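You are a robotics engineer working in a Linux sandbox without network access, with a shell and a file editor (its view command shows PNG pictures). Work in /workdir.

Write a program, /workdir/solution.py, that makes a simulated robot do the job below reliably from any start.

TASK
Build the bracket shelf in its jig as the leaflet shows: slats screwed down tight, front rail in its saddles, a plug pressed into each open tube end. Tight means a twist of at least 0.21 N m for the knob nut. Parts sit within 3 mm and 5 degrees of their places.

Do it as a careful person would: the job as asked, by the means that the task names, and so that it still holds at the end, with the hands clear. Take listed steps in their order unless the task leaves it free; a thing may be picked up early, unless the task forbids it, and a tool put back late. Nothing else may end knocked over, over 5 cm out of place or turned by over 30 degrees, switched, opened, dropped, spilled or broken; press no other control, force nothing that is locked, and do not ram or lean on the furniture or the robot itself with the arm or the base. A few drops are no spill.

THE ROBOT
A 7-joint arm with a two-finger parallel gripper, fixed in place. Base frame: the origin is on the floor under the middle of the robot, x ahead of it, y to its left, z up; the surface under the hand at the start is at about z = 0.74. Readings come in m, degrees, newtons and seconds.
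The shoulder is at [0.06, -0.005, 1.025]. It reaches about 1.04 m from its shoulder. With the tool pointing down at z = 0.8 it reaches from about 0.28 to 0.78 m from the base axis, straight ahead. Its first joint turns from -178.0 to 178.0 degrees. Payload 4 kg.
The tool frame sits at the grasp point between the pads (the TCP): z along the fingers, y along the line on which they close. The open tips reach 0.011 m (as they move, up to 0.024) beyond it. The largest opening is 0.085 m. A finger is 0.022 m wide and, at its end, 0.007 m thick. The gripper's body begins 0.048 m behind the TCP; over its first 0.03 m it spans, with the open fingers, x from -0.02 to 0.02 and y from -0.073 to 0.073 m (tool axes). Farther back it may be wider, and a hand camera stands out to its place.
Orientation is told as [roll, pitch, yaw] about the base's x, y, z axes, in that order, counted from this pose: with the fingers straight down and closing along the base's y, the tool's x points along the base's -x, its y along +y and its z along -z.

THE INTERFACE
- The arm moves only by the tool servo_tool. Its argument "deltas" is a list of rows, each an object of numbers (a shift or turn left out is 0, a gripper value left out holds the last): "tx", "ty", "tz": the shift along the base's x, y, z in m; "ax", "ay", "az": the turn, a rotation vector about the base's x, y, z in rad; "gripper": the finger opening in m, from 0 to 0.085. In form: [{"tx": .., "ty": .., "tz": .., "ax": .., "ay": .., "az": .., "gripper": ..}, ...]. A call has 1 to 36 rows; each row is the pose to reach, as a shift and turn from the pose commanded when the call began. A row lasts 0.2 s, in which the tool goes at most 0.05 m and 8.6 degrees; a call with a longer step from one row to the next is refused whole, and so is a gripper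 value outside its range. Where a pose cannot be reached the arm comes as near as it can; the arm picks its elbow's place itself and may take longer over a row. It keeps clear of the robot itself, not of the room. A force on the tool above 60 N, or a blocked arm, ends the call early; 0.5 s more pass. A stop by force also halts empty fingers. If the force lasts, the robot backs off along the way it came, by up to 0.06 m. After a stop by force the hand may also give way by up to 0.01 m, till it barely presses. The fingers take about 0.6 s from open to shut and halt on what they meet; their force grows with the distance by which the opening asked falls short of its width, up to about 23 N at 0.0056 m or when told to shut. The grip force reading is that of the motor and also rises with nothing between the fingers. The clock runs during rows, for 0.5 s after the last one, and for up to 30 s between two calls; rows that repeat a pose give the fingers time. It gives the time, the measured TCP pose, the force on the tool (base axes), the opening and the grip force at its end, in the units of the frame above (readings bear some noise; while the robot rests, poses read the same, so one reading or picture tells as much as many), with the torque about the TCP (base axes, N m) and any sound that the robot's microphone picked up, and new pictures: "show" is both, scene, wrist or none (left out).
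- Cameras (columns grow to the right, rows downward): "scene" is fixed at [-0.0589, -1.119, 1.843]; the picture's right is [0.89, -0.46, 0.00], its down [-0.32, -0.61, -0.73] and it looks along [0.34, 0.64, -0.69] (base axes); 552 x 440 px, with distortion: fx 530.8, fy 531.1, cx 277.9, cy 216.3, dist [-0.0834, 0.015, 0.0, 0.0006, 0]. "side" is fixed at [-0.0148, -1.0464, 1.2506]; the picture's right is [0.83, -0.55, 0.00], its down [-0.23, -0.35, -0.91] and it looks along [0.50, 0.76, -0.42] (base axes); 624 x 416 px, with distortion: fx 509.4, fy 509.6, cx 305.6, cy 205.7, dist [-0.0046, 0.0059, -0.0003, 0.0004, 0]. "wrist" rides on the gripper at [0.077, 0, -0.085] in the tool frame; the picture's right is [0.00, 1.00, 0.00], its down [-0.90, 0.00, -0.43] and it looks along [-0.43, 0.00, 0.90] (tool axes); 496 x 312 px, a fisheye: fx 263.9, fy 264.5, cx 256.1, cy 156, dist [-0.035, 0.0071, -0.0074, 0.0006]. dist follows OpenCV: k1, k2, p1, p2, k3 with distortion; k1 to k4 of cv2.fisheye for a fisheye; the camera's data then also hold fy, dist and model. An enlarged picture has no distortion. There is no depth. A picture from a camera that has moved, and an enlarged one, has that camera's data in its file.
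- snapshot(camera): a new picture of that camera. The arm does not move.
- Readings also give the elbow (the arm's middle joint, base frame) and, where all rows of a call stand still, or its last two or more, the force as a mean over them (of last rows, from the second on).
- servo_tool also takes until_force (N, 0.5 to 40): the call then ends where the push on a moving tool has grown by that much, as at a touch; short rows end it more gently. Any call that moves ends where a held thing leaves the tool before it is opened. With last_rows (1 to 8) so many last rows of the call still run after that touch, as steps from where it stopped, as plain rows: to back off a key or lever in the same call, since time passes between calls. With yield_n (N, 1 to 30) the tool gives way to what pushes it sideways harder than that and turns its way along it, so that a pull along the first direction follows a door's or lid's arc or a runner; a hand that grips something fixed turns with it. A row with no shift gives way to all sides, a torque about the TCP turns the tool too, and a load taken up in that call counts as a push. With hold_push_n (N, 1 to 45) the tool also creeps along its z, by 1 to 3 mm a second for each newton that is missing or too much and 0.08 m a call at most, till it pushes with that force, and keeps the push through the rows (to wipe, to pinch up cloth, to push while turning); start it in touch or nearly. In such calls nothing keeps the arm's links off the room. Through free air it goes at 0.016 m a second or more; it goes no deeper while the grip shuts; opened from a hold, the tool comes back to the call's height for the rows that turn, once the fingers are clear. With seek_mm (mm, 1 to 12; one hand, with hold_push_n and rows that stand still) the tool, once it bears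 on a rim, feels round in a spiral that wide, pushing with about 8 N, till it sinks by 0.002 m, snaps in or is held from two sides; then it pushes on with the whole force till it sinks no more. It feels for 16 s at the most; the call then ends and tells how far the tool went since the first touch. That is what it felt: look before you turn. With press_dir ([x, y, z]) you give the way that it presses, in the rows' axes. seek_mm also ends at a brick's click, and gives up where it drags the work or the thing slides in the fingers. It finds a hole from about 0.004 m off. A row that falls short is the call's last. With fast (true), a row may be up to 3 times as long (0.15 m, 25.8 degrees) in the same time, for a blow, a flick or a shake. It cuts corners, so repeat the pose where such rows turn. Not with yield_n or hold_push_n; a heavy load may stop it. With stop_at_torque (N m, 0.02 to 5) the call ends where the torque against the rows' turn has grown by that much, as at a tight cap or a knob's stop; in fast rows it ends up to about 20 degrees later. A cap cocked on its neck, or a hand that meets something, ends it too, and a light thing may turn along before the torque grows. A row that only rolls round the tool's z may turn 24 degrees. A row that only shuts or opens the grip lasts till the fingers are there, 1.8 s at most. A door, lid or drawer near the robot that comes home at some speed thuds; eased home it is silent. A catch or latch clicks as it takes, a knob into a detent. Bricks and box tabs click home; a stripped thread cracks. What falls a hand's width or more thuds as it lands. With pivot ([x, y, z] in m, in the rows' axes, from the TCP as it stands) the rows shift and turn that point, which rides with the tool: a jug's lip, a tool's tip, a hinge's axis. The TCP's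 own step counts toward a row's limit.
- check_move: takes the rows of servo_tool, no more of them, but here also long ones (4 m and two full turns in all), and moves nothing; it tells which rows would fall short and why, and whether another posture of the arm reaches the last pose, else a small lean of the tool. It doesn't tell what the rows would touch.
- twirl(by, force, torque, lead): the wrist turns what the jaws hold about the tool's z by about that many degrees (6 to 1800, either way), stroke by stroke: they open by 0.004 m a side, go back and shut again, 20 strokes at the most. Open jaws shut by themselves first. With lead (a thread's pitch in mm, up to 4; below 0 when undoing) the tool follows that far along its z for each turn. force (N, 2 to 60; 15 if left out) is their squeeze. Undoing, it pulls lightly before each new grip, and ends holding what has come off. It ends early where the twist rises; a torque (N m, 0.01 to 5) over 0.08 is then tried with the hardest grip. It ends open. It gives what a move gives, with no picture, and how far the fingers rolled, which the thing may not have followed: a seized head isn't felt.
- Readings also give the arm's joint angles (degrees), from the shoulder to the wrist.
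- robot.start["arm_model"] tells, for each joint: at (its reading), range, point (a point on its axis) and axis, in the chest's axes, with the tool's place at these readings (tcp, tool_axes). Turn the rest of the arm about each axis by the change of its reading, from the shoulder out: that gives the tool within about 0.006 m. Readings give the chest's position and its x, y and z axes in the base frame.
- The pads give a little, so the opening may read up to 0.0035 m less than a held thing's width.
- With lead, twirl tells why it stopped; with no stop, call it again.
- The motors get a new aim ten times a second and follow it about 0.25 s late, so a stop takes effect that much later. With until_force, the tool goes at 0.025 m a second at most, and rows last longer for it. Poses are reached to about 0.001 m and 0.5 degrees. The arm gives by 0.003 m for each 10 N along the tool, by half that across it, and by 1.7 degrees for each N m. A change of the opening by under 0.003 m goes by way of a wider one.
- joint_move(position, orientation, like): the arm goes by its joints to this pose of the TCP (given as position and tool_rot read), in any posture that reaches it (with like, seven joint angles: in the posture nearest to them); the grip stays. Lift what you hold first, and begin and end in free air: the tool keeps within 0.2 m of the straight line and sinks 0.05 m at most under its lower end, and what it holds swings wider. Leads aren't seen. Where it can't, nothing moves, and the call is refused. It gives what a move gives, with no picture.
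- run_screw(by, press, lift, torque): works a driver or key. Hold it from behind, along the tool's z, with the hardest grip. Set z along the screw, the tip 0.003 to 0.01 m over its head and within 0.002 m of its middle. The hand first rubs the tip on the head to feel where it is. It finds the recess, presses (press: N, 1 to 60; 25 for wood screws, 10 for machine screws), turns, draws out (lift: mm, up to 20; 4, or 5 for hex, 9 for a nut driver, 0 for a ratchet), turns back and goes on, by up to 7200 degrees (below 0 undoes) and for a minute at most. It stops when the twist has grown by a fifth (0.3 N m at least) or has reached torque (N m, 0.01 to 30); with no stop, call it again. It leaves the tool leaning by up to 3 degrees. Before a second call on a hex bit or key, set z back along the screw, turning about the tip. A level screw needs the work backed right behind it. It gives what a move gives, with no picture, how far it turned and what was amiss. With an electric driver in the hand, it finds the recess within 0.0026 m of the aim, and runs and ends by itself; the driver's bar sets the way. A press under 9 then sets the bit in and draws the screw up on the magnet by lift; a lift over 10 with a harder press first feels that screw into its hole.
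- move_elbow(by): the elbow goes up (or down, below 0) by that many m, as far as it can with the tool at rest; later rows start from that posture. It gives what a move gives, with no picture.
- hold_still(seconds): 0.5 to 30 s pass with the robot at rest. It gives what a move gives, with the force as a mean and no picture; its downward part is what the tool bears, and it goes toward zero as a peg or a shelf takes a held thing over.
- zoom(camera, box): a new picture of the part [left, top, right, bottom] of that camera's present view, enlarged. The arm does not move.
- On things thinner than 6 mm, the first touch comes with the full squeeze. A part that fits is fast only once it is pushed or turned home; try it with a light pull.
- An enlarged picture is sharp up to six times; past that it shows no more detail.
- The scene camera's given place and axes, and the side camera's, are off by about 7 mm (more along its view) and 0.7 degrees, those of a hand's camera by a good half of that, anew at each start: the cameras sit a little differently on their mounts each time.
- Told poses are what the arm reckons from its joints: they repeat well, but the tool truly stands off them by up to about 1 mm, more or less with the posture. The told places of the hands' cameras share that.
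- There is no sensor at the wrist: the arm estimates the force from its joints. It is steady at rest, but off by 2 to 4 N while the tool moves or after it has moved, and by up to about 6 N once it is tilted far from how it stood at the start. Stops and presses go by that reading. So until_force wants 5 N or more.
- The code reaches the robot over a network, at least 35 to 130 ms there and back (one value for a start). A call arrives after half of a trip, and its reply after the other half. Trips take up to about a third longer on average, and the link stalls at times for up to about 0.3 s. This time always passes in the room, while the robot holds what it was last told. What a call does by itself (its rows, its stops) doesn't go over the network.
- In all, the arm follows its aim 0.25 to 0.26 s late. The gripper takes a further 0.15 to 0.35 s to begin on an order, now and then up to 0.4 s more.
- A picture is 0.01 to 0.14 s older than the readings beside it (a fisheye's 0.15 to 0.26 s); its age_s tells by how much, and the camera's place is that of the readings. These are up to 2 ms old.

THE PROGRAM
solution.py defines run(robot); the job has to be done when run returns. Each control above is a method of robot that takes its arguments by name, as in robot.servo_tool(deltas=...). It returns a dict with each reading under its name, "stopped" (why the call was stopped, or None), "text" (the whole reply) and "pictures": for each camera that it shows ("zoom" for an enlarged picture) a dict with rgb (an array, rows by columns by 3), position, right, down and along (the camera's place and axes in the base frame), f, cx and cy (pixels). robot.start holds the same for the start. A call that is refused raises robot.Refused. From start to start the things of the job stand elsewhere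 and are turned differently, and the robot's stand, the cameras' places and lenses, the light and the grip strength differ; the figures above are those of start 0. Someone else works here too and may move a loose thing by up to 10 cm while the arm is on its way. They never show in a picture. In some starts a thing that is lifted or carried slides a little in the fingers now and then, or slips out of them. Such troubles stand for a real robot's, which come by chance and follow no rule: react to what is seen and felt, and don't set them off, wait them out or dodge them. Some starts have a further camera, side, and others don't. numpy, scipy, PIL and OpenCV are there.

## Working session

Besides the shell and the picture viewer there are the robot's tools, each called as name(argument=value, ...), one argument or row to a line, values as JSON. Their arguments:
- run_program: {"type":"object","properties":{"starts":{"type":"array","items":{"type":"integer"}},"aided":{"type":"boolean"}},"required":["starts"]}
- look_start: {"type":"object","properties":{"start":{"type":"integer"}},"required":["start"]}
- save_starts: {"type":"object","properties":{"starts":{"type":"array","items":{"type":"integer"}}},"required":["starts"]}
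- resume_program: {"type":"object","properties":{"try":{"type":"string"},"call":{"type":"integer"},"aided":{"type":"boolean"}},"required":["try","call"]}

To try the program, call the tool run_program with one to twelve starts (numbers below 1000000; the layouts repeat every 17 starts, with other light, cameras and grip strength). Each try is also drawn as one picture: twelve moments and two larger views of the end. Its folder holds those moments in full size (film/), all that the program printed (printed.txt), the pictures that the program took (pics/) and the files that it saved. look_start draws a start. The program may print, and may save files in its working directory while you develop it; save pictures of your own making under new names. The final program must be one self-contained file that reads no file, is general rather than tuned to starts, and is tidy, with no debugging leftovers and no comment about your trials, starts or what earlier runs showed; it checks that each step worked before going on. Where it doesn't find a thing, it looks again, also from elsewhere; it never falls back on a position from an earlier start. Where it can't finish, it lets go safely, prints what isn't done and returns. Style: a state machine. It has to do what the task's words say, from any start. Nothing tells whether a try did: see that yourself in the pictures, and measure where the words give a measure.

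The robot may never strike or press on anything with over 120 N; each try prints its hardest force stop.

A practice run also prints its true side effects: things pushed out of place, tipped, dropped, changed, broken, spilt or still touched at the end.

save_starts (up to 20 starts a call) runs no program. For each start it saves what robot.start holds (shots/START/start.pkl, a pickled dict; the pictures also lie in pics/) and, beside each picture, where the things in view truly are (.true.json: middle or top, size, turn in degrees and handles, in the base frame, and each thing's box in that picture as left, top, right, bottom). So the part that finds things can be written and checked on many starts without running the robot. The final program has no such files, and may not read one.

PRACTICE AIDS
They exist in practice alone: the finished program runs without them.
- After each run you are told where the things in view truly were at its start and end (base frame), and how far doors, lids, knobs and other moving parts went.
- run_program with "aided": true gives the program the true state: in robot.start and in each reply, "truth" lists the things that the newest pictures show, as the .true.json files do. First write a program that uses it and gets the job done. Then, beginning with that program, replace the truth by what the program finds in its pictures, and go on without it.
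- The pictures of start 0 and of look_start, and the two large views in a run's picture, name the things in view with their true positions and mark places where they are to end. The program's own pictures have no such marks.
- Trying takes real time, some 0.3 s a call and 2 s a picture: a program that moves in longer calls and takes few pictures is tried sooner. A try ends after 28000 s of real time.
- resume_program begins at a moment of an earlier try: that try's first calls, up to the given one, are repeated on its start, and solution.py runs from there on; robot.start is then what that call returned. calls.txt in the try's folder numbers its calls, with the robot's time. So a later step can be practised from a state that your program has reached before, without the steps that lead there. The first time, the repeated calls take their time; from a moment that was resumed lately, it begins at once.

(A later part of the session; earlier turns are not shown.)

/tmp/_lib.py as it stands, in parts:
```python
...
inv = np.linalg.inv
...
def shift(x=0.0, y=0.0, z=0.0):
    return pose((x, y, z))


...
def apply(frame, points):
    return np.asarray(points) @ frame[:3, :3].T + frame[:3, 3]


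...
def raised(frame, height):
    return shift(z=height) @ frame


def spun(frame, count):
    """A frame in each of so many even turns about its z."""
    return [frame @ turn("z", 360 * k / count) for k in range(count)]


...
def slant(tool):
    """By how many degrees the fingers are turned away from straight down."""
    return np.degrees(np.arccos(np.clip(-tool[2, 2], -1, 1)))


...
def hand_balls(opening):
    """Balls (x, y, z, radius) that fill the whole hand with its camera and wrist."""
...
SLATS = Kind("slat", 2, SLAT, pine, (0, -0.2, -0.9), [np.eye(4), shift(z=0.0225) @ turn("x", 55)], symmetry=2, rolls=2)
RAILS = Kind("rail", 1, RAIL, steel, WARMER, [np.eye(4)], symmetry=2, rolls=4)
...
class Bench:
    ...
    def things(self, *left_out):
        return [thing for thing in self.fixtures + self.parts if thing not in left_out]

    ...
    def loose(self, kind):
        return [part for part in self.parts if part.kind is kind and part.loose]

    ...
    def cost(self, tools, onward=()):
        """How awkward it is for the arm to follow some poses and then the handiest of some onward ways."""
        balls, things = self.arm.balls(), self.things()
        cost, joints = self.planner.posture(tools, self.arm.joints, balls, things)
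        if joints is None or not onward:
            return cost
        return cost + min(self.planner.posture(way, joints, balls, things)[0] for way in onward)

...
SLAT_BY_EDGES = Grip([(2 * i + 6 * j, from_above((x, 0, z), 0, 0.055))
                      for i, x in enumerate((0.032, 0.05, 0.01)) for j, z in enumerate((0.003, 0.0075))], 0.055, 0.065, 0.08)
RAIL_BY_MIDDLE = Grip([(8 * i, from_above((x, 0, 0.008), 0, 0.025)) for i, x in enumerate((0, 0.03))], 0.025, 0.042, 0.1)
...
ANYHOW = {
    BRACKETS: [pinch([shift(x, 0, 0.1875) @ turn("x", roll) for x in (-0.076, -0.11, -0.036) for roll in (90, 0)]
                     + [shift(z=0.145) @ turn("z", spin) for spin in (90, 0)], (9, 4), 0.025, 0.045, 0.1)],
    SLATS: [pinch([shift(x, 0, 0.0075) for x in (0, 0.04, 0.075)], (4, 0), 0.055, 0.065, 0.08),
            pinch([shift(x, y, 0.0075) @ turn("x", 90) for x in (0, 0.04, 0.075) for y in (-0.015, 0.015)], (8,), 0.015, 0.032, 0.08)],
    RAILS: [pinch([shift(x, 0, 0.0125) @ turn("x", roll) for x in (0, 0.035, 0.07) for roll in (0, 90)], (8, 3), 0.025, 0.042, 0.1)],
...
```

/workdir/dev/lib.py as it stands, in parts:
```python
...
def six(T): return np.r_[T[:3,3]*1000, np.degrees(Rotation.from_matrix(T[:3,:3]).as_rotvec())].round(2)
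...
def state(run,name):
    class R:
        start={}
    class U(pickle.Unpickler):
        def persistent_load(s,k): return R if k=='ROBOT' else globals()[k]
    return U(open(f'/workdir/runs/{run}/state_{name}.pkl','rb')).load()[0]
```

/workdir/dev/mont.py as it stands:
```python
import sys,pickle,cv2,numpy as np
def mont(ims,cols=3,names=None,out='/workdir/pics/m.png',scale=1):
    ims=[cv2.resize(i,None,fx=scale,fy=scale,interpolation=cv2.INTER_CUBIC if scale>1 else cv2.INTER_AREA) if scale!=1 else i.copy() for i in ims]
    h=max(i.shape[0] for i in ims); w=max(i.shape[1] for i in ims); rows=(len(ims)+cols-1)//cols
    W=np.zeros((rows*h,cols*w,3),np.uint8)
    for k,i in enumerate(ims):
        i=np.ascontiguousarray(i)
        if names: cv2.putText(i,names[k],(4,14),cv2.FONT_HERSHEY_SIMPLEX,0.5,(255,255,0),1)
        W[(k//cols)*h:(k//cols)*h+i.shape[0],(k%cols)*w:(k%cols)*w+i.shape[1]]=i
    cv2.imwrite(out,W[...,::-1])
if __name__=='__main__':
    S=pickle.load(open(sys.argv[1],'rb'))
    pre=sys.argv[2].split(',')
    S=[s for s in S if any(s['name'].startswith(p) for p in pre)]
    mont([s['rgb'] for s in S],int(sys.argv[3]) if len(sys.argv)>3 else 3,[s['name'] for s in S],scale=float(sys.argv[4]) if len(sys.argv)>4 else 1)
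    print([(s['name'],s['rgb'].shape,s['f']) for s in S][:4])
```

```bash
cd /workdir; cat src/b_shapes.py src/c_arm.py
```

```text
# ---------------------------------------------------------------- shapes (given in mm)

class Shape:
    """A solid made of boxes, with samples along the edges that a picture can show.

    A box is (x0, x1, y0, y1, z0, z1, edge radius); bars are rounded only along their length.
    An edge sample holds a point, the normals of the two faces that meet there, their rounding,
    and whether it is the rim of a dark hole.
    """

    def __init__(self, boxes, rims=(), spacing=2.0, box_edges=True, bars=False):
        self.boxes = np.array(boxes, float) * MM
        edges = [self._box_edges(spacing * MM, bars)] if box_edges else []
        self.edges, self.corners = np.vstack(edges + list(rims)), self.points(10)

    def _box_edges(self, spacing, bars):
        found = []
        for box, axis, (s1, s2) in itertools.product(self.boxes, range(3), itertools.product((-1, 1), repeat=2)):
            limits, radius = box[:6].reshape(3, 2), box[6]
            a1, a2 = (axis + 1) % 3, (axis + 2) % 3
            low, high = limits[axis]
            margin = min(radius + MM, 0.3 * (high - low))
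            rows = np.zeros((max(2, int((high - low) / spacing)), 11))
            rows[:, axis] = np.linspace(low + margin, high - margin, len(rows))
            rows[:, a1], rows[:, a2] = limits[a1, int(s1 > 0)], limits[a2, int(s2 > 0)]
            rows[:, 3 + a1], rows[:, 6 + a2] = s1, s2
            rows[:, 9] = 0 if bars and axis != np.ptp(limits, axis=1).argmax() else radius
            found.append(rows)
        rows = np.vstack(found)
        point, n1, n2 = rows[:, :3], 0.2 * MM * rows[:, 3:6], 0.2 * MM * rows[:, 6:9]
        covered = [self.distance(point + nudge) < 0 for nudge in (n1 - n2, n2 - n1, n1 + n2)]
        return rows[~np.any(covered, axis=0)]

    def distance(self, points):
        """How far points (in the shape's frame) are outside it."""
        nearest, coordinates = np.inf, np.moveaxis(points, -1, 0).copy()
        for box in self.boxes:
            x, y, z = (np.maximum(low - along, along - high) for along, low, high in zip(coordinates, box[0:6:2], box[1:6:2]))
            outside = np.sqrt(sum(np.maximum(out, 0) ** 2 for out in (x, y, z)))
            nearest = np.minimum(nearest, outside + np.minimum(np.maximum(np.maximum(x, y), z), 0))
        return nearest

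    def hides(self, points, eye):
        """Whether the shape stands between each of the points and the eye."""
        way = (eye - points + 1e-12)[:, None]
        low = (self.boxes[:, 0:6:2] - points[:, None]) / way
        high = (self.boxes[:, 1:6:2] - points[:, None]) / way
        enter, leave = np.minimum(low, high).max(axis=2), np.maximum(low, high).min(axis=2)
        return ((enter < leave) & (leave > 0) & (enter < 1)).any(axis=1)

    def pieces(self, spacing):
        """For each box, points that fill it out to its corners."""
        grids = [np.meshgrid(*[np.linspace(low, high, int((high - low) / spacing) + 2)
                               for low, high in box[:6].reshape(3, 2)]) for box in self.boxes]
        return [np.reshape(grid, (3, -1)).T for grid in grids]

    def points(self, spacing):
        return np.vstack(self.pieces(spacing))

    def core(self, depth):
        """About a hundred points that lie that deep under its edges."""
        edges = self.edges[self.edges[:, 10] == 0]
        edges = edges[::len(edges) // 100 + 1]
        return edges[:, :3] - (depth + 0.3 * edges[:, 9:10]) * (edges[:, 3:6] + edges[:, 6:9])


def rim(face, outline, normals, radius=0.0, hole=True):
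    """Edge samples along an outline (mm) in the xy plane of face, whose z is the surface normal."""
    count = len(outline)
    flat = np.zeros((count, 1))
    return np.c_[apply(face, np.c_[outline * MM, flat]), np.tile(face[:3, 2], (count, 1)),
                 np.c_[normals, flat] @ face[:3, :3].T, flat + radius * MM, flat + hole]


CIRCLE = np.c_[np.cos(np.radians(np.arange(0, 360, 10))), np.sin(np.radians(np.arange(0, 360, 10)))]


def round_hole(face, radius):
    return rim(face, radius * CIRCLE, -CIRCLE)


def round_end(face, radius, rounding=0.0):
    return rim(face, radius * CIRCLE, CIRCLE, rounding, hole=False)


def square_hole(face, half):
    sides = np.repeat([[1, 0], [0, 1], [-1, 0], [0, -1]], 17, axis=0)
    along = np.tile(np.linspace(2 - half, half - 2, 17), 4)[:, None]
    return rim(face, half * sides + along * sides[:, ::-1], -sides)


def mirrored(box):
    """A box and its mirror image in the xz plane."""
    return [box, (*box[:2], -box[3], -box[2], *box[4:])]


def star_rims():
    """The upper and lower edge of a knob's five-lobed head."""
    angles = np.radians(np.arange(0, 360, 4))
    outline = (14.4 + 1.6 * np.cos(5 * angles))[:, None] * np.c_[np.cos(angles), np.sin(angles)]
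    along = np.roll(outline, -1, axis=0) - np.roll(outline, 1, axis=0)
    normals = np.c_[along[:, 1], -along[:, 0]] / norm(along, axis=1)[:, None]
    return [rim(face, outline, normals, 2.8, hole=False)
            for face in (shift(z=21 * MM), shift(z=11 * MM) @ turn("x", 180))]


# The jig's frame is on the bench top, midway between its sockets; x points away from the robot.
JIG = Shape([(-200, 45, -150, 150, 0, 12, 1.5)] + [box for half in (
    (-182, -160.5, 82, 138, 12, 187, 1.5), (-182, -160.5, 82, 97, 187, 202, 1.5),
    (-182, -160.5, 123, 138, 187, 202, 1.5), (13, 39.5, 82, 138, 12, 152, 1.5),
    (-28.3, -13.5, 82, 138, 12, 34, 2), (-13.5, 13, 82, 97, 12, 34, 2),
    (-13.5, 13, 123, 138, 12, 34, 2)) for box in mirrored(half)], spacing=5)

# A bracket's frame is under the foot of its upright; its arm points along -x.
STUDS_X, SADDLE_X, ARM_TOP = (-55 * MM, -138 * MM), -203.5 * MM, 200 * MM
UPRIGHT_END = shift(z=ARM_TOP)
ARM_END = shift(x=-237.5 * MM, z=187.5 * MM) @ turn("y", -90)
BRACKET = Shape([(-12.5, 12.5, -12.5, 12.5, 0, 200, 1.5), (-237.5, -12.5, -12.5, 12.5, 175, 200, 1.5),
                 (-58, -52, -3, 3, 200, 228, 2.9), (-141, -135, -3, 3, 200, 228, 2.9),
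                 (-189, -185, -10, 10, 200, 213, 0.3), (-222, -218, -10, 10, 200, 213, 0.3)],
                [square_hole(UPRIGHT_END, 10.5), square_hole(ARM_END, 10.5)], bars=True)
STUD = Shape([(-3, 3, -3, 3, 0, 27, 2.9)], [round_end(shift(z=27 * MM), 3), round_end(shift(z=28 * MM), 2)], spacing=0.8, bars=True)

# Slat and rail lie along x with their frame under their middle.
SLAT = Shape([(-150, 150, -27.5, 27.5, 0, 15, 1.0)],
             [round_hole(shift(x=x * MM, z=15 * MM), 4.25) for x in (-110, 110)], spacing=3)
RAIL_ENDS = [shift(x=side * 139 * MM, z=12.5 * MM) @ turn("y", side * 90) for side in (1, -1)]
RAIL = Shape([(-139, 139, -12.5, 12.5, 0, 25, 1.5)], [square_hole(end, 10.5) for end in RAIL_ENDS], bars=True)

# A plug's frame is under its cap, where the tube's end comes to lie; a knob's is under its hub.
PLUG = Shape([(-12.2, 12.2, -12.2, 12.2, 0, 10.9, 1.4), (-8.6, 8.6, -8.6, 8.6, -14, 0, 1)]
             + [(-half, half, -half, half, z - 1.4, z, 0.3) for half, z in ((10.2, -3.2), (10.2, -7), (9.4, -10.9))], spacing=1.2)
KNOB = Shape([(-11, 11, -11, 11, 11, 20, 0), (-7, 7, -7, 7, 0.5, 11, 0)],
             star_rims() + [round_hole(shift(z=20.3 * MM), 2.9), round_end(turn("x", 180), 10, 1)], box_edges=False)

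# In the jig's frame: the bench with the walls at its left and back, and the free bench top.
BENCH = Shape([(-320, 390, -600, 600, -50, 0, 0)], spacing=500)
WALLS = Shape([(-900, 500, 600, 700, -500, 900, 0), (390, 500, -900, 700, -500, 900, 0)], spacing=500)
BENCH_AREA = (-0.315, 0.30, -0.595, 0.595)
BENCH_SPACE = (-0.33, -0.6, 0), (0.39, 0.6, 0.3)

# The leaflet's board leans back from its lower edge.
LEAFLET = Shape([(0, 4, -210, 210, 0, 297, 0)], spacing=10)
LEAFLET_LEAN = turn("y", 28)
LEAFLET_FOOT = Shape([(0, 40, -210, 210, 0, 1, 0)], spacing=500)

# The piece of the holder round one plug, and the dark pocket that the plug leaves in it.
PEDESTAL = Shape([(-30, 30, -30, 30, -21, 0, 0)], spacing=500)
POCKET = Shape([(-10, 10, -10, 10, -1, 0, 0)], spacing=500)

# The room that is kept clear while the bench is looked over.
UNSEEN = Shape([(-320, 390, -600, 600, 0, 250, 0)], spacing=500)


class Thing:
    """A shape at a place."""

    def __init__(self, shape, place):
        self.shape, self.place = shape, place

    @property
    def corners(self):
        return apply(self.place, self.shape.corners)

    @property
    def middle(self):
        return (self.corners.min(axis=0) + self.corners.max(axis=0)) / 2

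    def distance(self, points):
        return self.shape.distance(apply(inv(self.place), points))

    def hides(self, points, eye):
        local = inv(self.place)
        return self.shape.hides(apply(local, points), apply(local, eye))


# ---------------------------------------------------------------- the arm's geometry

UPPER_ARM, FOREARM, HAND = 0.4208, 0.3143, 0.3095
DOWN = turn("x", 180)               # fingers down, camera towards +x
LEVEL_READING = turn("y", 180)      # the tool when its orientation reads zero
MOUNT = pose((0.077, 0, -0.085), np.array([[0, 1, 0], [-0.9026, 0, -0.4305], [-0.4305, 0, 0.9026]]).T)


def slant(tool):
    """By how many degrees the fingers are turned away from straight down."""
    return np.degrees(np.arccos(np.clip(-tool[2, 2], -1, 1)))


def fingertip(opening):
    """How far the fingertips reach beyond the TCP."""
    return np.sqrt(0.05715 ** 2 - (opening / 2 - 0.0065) ** 2) - 0.0334


def hand_shape(opening):
    """Fingers, linkage and palm in the tool's frame."""
    side, tip = opening / 2 / MM, fingertip(opening) / MM
    halves = [(-11, 11, side, side + 7, tip - 38, tip, 0), (-9, 9, side + 7, side + 14, tip - 44, tip - 6, 0),
              (-15, 15, side, side + 30, tip - 56, tip - 38, 0), (-20, 20, side, 62 + side / 4, -48, tip - 60, 0),
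              (-20, 20, 0, 62 + side / 4, -95, -48, 0)]
    return Shape([box for half in halves for box in mirrored(half)], spacing=200)


def pad_edges(opening):
    """The far edge and the tip of each finger's pad, as the hand camera sees them."""
    tip = fingertip(opening) / MM
    outline = np.r_[np.c_[np.full(28, -11), np.linspace(tip - 33, tip - 6, 28)], np.c_[np.linspace(-6, 6, 20), np.full(20, tip)]]
    normals = np.repeat([[-1, 0], [0, 1]], [28, 20], axis=0)
    return Shape([(-20, 20, -60, 60, -95, -60, 0)],
                 [rim(shift(y=side * opening / 2) @ turn("x", side * 90), outline * [1, side], normals * [1, side], hole=False)
                  for side in (1, -1)], box_edges=False)


def hand_balls(opening):
    """Balls (x, y, z, radius) that fill the whole hand with its camera and wrist."""
    fingers = hand_shape(opening).points(0.014)
    balls = [(0, 0, z, 38) for z in range(-125, -260, -18)] + [(0, 0, -280, 44), (0, 0, -310, 50)]
    balls += [(x, y, -100, 18) for x in (-16, 16) for y in (-16, 16)]
    balls += [(-44, y, z, 14) for y in (-9, 9) for z in (-92, -110)]
    balls += [(82, y, -100, 18) for y in (-6, 6)] + [(55, 0, -112, 10)]
    balls += [(58, y, -150, 21) for y in (-30, -10, 10, 30)]
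    return np.vstack([np.c_[fingers, np.zeros(len(fingers))], np.array(balls) * MM])


def _rotations(axis, angles):
    return Rotation.from_rotvec(np.outer(angles, np.eye(3)["xyz".index(axis)])).as_matrix()


class Kinematics:
    """Joint angles (degrees) and poses of the tool, each from the other."""

    FLIP = np.diag([-1.0, -1.0, 1.0])
    SWIVELS = np.radians(np.arange(-90, 91, 6.0))[:, None]

    def __init__(self, start):
        model = start["arm_model"]
        chest = pose(start["chest position"], np.array(start["chest axes"]).T)
        self.points = apply(chest, model["point"])
        self.axes = np.array(model["axis"]) @ chest[:3, :3].T
        self.axes /= norm(self.axes, axis=1)[:, None]
        self.readings, self.limits = np.array(model["at"]), np.array(model["range"])
        self.tool = chest @ pose(model["tcp"], Rotation.from_matrix(np.array(model["tool_axes"]).T).as_matrix())
        self.shoulder = np.r_[self.points[0, :2], self.points[1, 2]]

    def forward(self, joints):
        """The tool's poses and the elbow's places for rows of joint angles."""
        changes = np.radians(np.atleast_2d(joints) - self.readings)
        frames = [np.tile(np.eye(4), (len(changes), 1, 1))]
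        for point, axis, change in zip(self.points, self.axes, changes.T):
            step = frames[0].copy()
            step[:, :3, :3] = Rotation.from_rotvec(np.outer(change, axis)).as_matrix()
            step[:, :3, 3] = point - step[:, :3, :3] @ point
            frames.append(frames[-1] @ step)
        return frames[-1] @ self.tool, (frames[3] @ np.r_[self.points[3], 1])[:, :3]

    def refine(self, joints, tool):
        """The joint angles nearest to the given ones that reach a pose exactly."""
        for _ in range(4):
            tools, _ = self.forward(joints + np.vstack([np.zeros(7), 0.1 * np.eye(7)]))
            misses = np.array([np.r_[tool[:3, 3] - t[:3, 3], 0.3 * rotation_between(t, tool)] for t in tools])
            slope = (misses[0] - misses[1:]).T / 0.1
            joints = joints + slope.T @ np.linalg.solve(slope @ slope.T + 2e-8 * np.eye(6), misses[0])
        return joints

    def postures(self, tool):
        """Joint angles that about reach a pose, for each swivel of the elbow and either bend of the wrist."""
        line = tool[:3, 3] - HAND * tool[:3, 2] - self.shoulder
        reach = norm(line)
        if not 0.2 < reach < UPPER_ARM + FOREARM - 0.006:
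            return None
        ahead = line / reach
        side = np.cross(ahead, [0, 0, 1]) / np.hypot(*ahead[:2])
        lift = np.arccos((UPPER_ARM ** 2 + reach ** 2 - FOREARM ** 2) / (2 * UPPER_ARM * reach))
        out = np.cos(self.SWIVELS) * np.cross(side, ahead) + np.sin(self.SWIVELS) * side
        upper_way = np.cos(lift) * ahead + np.sin(lift) * out
        sense = np.where(upper_way[:, :2] @ ahead[:2] < 0, -1, 1)
        q1 = np.arctan2(sense * upper_way[:, 1], sense * upper_way[:, 0])
        q2 = sense * np.arccos(upper_way[:, 2])
        upper = _rotations("z", q1) @ _rotations("y", q2)
        fore = np.einsum("nji,nj->ni", upper, (line - UPPER_ARM * upper_way) / FOREARM)
        q3, q4 = -np.arctan2(fore[:, 1], fore[:, 0]), np.arccos(np.clip(fore[:, 2], -1, 1))
        lower = upper @ _rotations("z", -q3) @ _rotations("y", q4)
        wrist = lower.transpose(0, 2, 1) @ tool[:3, :3] @ self.FLIP
        return np.degrees(np.vstack([
            np.c_[q1, q2, q3, q4, -np.arctan2(bend * wrist[:, 1, 2], bend * wrist[:, 0, 2]),
                  bend * np.arccos(np.clip(wrist[:, 2, 2], -1, 1)),
                  -np.arctan2(bend * wrist[:, 2, 1], -bend * wrist[:, 2, 0])] for bend in (1, -1)]))

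    def margins(self, joints):
        return np.minimum(joints - self.limits[:, 0], self.limits[:, 1] - joints)


class Planner:
    """Chooses postures and ways that keep the arm and what it holds clear of the things about it."""

    TRAVEL_MARGIN, FAR = 0.02, 0.06
    FARTHEST_BACK = -16     # of the second joint: a pole stands behind the shoulder

    def __init__(self, start):
        self.kinematics = Kinematics(start)
        self.body = Thing(Shape([(-50, 50, -50, 50, -290, 60, 0), (-220, 110, -140, 140, -400, -270, 0)], spacing=500),
                          pose(self.kinematics.shoulder))
        self.random = np.random.default_rng(0)

    @staticmethod
    def gaps(centres, radii, things):
        """For each row of balls, how near they come to the things, up to what counts as far."""
        gap, reach = np.full(len(centres), Planner.FAR), Planner.FAR + np.max(radii)
        lows, highs = centres.min(axis=1) - reach, centres.max(axis=1) + reach
        for thing in things:
            near = ((highs > thing.corners.min(axis=0)) & (lows < thing.corners.max(axis=0))).all(axis=1)
            if near.any():
                gap[near] = np.minimum(gap[near], (thing.distance(centres[near]) - radii).min(axis=1))
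        return gap

    def hand_gap(self, tools, balls, things):
        """For each pose of the tool, how near the balls that ride with it come to the things."""
        tools = np.asarray(tools)
        centres = balls[:, :3] @ tools[:, :3, :3].transpose(0, 2, 1) + tools[:, None, :3, 3]
        return self.gaps(centres, balls[:, 3], [*things, self.body])

    def arm_gap(self, joints, balls, things):
        """For each posture, how near the arm's links come to the things, or the hand to the upper arm."""
        tools, elbows = self.kinematics.forward(joints)
        shoulder, wrists = self.kinematics.shoulder, tools[:, :3, 3] - HAND * tools[:, :3, 2]
        share = np.linspace(0, 1, 9)[:, None]
        fore = elbows[:, None] + share * (wrists - elbows)[:, None]
        upper = shoulder + share * (elbows - shoulder)[:, None]
        riding = balls[balls[:, 2] > -0.2][::3]
        centres = riding[:, :3] @ tools[:, :3, :3].transpose(0, 2, 1) + tools[:, None, :3, 3]
        own = (norm(centres[:, :, None] - upper[:, None], axis=3).min(axis=2) - riding[:, 3] - 0.05).min(axis=1)
        return np.minimum(self.gaps(np.hstack([fore, upper]), 0.052, things), own)

    def posture(self, tools, near, balls, things):
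        """The cost and the best posture at the first of some poses from which the arm can follow the rest."""
        options = [self.kinematics.postures(tool) for tool in tools]
        if any(option is None for option in options):
            return np.inf, None
        options = np.array(options)
        margins = self.kinematics.margins(options).min(axis=0)
        smooth = np.abs(np.diff(options, axis=0, prepend=options[:1]))[..., [1, 3, 5]].max(axis=(0, 2)) < 60
        smooth &= np.ptp(options[..., 6], axis=0) < 180
        swivel = np.abs(np.degrees(np.tile(self.kinematics.SWIVELS[:, 0], 2)))
        costs = (np.clip(22 - margins, 0, None) ** 2).sum(axis=1) / 12 + 0.25 * swivel + 25 * (options[0, :, 5] < 0)
        costs += 0.15 * np.abs(options[0] - near).max(axis=1) + 0.3 * np.clip(np.abs(options[0, :, 4]) - 90, 0, None)
        costs[(margins.min(axis=1) < 4) | ~smooth] = np.inf
        for index in np.argsort(costs)[:12]:
            if np.isfinite(costs[index]) and self.arm_gap(options[:, index], balls, things).min() > self.TRAVEL_MARGIN:
                return costs[index], self.kinematics.refine(options[0, index], tools[0])
        return np.inf, None

    def can_follow(self, joints, tools, balls, things):
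        """Whether the arm can follow some poses from a posture without changing it much."""
        path = np.array(list(itertools.accumulate(tools, self.kinematics.refine, initial=joints)))
        gaps = self.arm_gap(path, balls, things)
        return (all(self.kinematics.postures(tool) is not None for tool in tools) and self.kinematics.margins(path[-1]).min() > 0
                and gaps.min() > min(gaps[0] - MM, self.TRAVEL_MARGIN))

    def routes(self, start, goal, balls, things, risk):
        """Free ways between two postures, as postures to pass on straight lines of the joints.

        risk tells for places of the tool how bad it would be to lose hold there; each way is bent to keep that low.
        """
        def gap(joints):
            tools, _ = self.kinematics.forward(joints)
            return np.minimum(self.hand_gap(tools, balls, things), self.arm_gap(joints, balls, things))

        start_gap, goal_gap = gap([start, goal])

        def free(first, second):
            line = np.linspace(first, second, int(np.abs(second - first).max() / 2) + 3)
            allowed = np.minimum(start_gap - 0.003 + 0.001 * np.abs(line - start).max(axis=1),
                                 goal_gap - 0.003 + 0.001 * np.abs(line - goal).max(axis=1))
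            needed = np.minimum(allowed, self.TRAVEL_MARGIN)
            return all((gap(line[part]) >= needed[part]).all() for part in (slice(2, None, 6), slice(None)))

        def usable(vias):
            path = [start, *vias, goal]
            return (all(self.kinematics.margins(via).min() > 3 and via[1] > self.FARTHEST_BACK for via in vias)
                    and all(map(free, path, path[1:])))

        def exposure(vias):
            path = np.array([start, *vias, goal])
            places = self.kinematics.forward(np.linspace(path[:-1], path[1:], 8).reshape(-1, 7))[0][:, :3, 3]
            return risk(places).reshape(8, -1).mean(axis=0) @ (np.abs(np.diff(path, axis=0)).max(axis=1) + 15)

        for vias in filter(usable, self._detours(start, goal)):
            for spread in np.geomspace(15, 2, 120 if risk else 0):
                bent = np.reshape(vias or [(start + goal) / 2], (-1, 7))
                bent = list(bent + self.random.normal(0, spread, bent.shape) * (self.random.random(bent.shape) < 0.4))
                if exposure(bent) < exposure(vias) and usable(bent):
                    vias = bent
            yield [*vias, goal]

    def _detours(self, start, goal):
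        """Postures to try on the way: none, then with the arm raised ever higher, then at random."""
        raising = np.array([0, -1, 0, 0, 0, 0, 0])
        yield []
        for height in (8, 16, 26, 38):
            yield [(start + goal) / 2 + height * raising]
            yield [start + height * raising, goal + height * raising]
        for spread in np.linspace(5, 40, 300):
            yield [start + self.random.uniform(low, high, 7) * (goal - start) + self.random.normal(0.5 * spread * raising, spread / 2)
                   for low, high in ((0, 0.5), (0.5, 1))]
```

```bash
cd /workdir; cat > /tmp/a.py <<'E'
exec(open('/workdir/dev/lib.py').read())
job=state('043_start54','r503'); b=job.bench; h=job.hand; J=inv(b.jig.place)
for p in b.parts:
    if p.loose: print(p.kind.name,six(J@p.place))
part=job.step.part
def why(part,grip):
    gap=b.planner.hand_gap; wide,shut=hand_balls(grip.opening),hand_balls(grip.width)
    rows=[]
    for place,(dem,grasp) in itertools.product(spun(part.place,part.kind.symmetry),grip.grasps):
        tool=place@grasp
        if slant(tool)>50: continue
        fl=min((apply(J@tool,x[:,:3])[:,2]-x[:,3]).min() for x in (wide,shut))
        down=[tool@shift(z=-k) for k in (grip.hover,0.6*grip.hover,0.03,0.015,0)]; up=[raised(tool,k) for k in (0,0.025,0.05)]
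        g={}
        for t in b.things(b.top):
            n=getattr(getattr(t,'kind',None),'name','fix')+('*' if t is part else '')
            r=gap(down,wide,[t]).min()
            if t is not part: r=min(r,gap(up,shut,[t]).min())
            g[n]=min(g.get(n,1),r)
        c=b.cost([down[0],tool,up[-1]])
        rows.append((min(fl,min(g.values())),dem,round(slant(tool)),round(fl*1000,1),{k:round(v*1000,1) for k,v in g.items() if v<0.006},round(c) if np.isfinite(c) else c))
    for r in sorted(rows,key=lambda r:-r[0])[:8]: print('  ',r[1:])
for grip in [SLAT_BY_EDGES]+ANYHOW[SLATS]:
    print('grip'); why(part,grip)
other=[p for p in b.loose(SLATS) if p is not part][0]
print('other'); why(other,SLAT_BY_EDGES)
print('rail'); why(b.loose(RAILS)[0],RAIL_BY_MIDDLE)
E
python3 /tmp/a.py
```

```text
slat [-93.88 298.06   0.38  -0.     0.   177.7 ]
rail [ -4.33 416.81  -1.84  -0.     0.   178.15]
knob [ -73.94 -421.27    0.08   -0.     -0.    -22.78]
knob [-128.74 -359.6     0.06    0.     -0.    -21.03]
knob [-236.9  -225.4    -0.13   -0.     -0.    -21.09]
plug [-119.44  527.97   20.51   -0.     -0.      0.07]
plug [-59.52 528.28  20.28  -0.    -0.     0.02]
knob [130.74 379.69   7.19  40.94 -51.61 -60.54]
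slat [-58.63 357.86   7.67   1.58  24.05 170.62]
grip
   (2, 0, np.float64(3.4), {'slat*': np.float64(5.0), 'slat': np.float64(-2.1)}, 35)
   (8, 0, np.float64(7.9), {'slat*': np.float64(5.0), 'slat': np.float64(-2.2)}, 35)
   (6, 0, np.float64(7.9), {'slat*': np.float64(5.0), 'slat': np.float64(-2.7)}, 35)
   (10, 0, np.float64(7.9), {'slat*': np.float64(5.0), 'slat': np.float64(-3.2)}, 35)
   (10, 0, np.float64(7.9), {'slat*': np.float64(5.0), 'slat': np.float64(-3.7)}, 9)
   (0, 0, np.float64(3.4), {'slat*': np.float64(5.0), 'slat': np.float64(-3.8)}, 35)
   (4, 0, np.float64(3.4), {'slat*': np.float64(5.0), 'slat': np.float64(-3.9)}, 9)
   (4, 0, np.float64(3.4), {'slat*': np.float64(5.0), 'slat': np.float64(-4.2)}, 35)
grip
   (8, 0, np.float64(3.9), {'slat*': np.float64(5.0), 'slat': np.float64(0.3)}, 35)
   (8, 0, np.float64(3.9), {'slat*': np.float64(5.0), 'slat': np.float64(0.3)}, 8)
   (8, 15, np.float64(1.2), {'slat*': np.float64(5.0), 'slat': np.float64(0.2)}, 31)
   (8, 15, np.float64(1.2), {'slat*': np.float64(5.0), 'slat': np.float64(0.2)}, 9)
   (12, 30, np.float64(2.4), {'slat*': np.float64(5.0), 'slat': np.float64(-0.6)}, 24)
   (12, 30, np.float64(2.4), {'slat*': np.float64(5.0), 'slat': np.float64(-0.6)}, 11)
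   (8, 15, np.float64(1.2), {'slat*': np.float64(5.0), 'slat': np.float64(-0.9)}, 36)
   (8, 15, np.float64(1.2), {'slat*': np.float64(5.0), 'slat': np.float64(-0.9)}, 9)
grip
other
   (2, 16, np.float64(1.0), {'slat': np.float64(3.7), 'rail': np.float64(0.7), 'slat*': np.float64(5.0)}, inf)
   (8, 16, np.float64(5.4), {'rail': np.float64(0.1), 'slat*': np.float64(5.0)}, inf)
   (6, 16, np.float64(5.4), {'rail': np.float64(-1.0), 'slat*': np.float64(5.0)}, inf)
   (10, 16, np.float64(5.3), {'rail': np.float64(-1.0), 'slat*': np.float64(5.0)}, inf)
   (0, 16, np.float64(1.0), {'slat': np.float64(4.7), 'rail': np.float64(-1.1), 'slat*': np.float64(5.0)}, inf)
   (10, 16, np.float64(5.3), {'rail': np.float64(-2.6), 'slat*': np.float64(5.0)}, inf)
   (4, 16, np.float64(1.0), {'slat': np.float64(4.7), 'rail': np.float64(-3.1), 'slat*': np.float64(5.0)}, inf)
   (4, 16, np.float64(1.0), {'slat': np.float64(4.9), 'rail': np.float64(-4.8), 'slat*': np.float64(5.0)}, inf)
rail
   (8, 0, np.float64(6.2), {'slat': np.float64(2.6)}, inf)
   (0, 0, np.float64(6.2), {'slat': np.float64(-0.3)}, inf)
   (0, 0, np.float64(6.2), {'slat': np.float64(-0.3)}, inf)
   (8, 0, np.float64(6.2), {'fix': np.float64(-6.5), 'slat': np.float64(-1.8)}, inf)
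```

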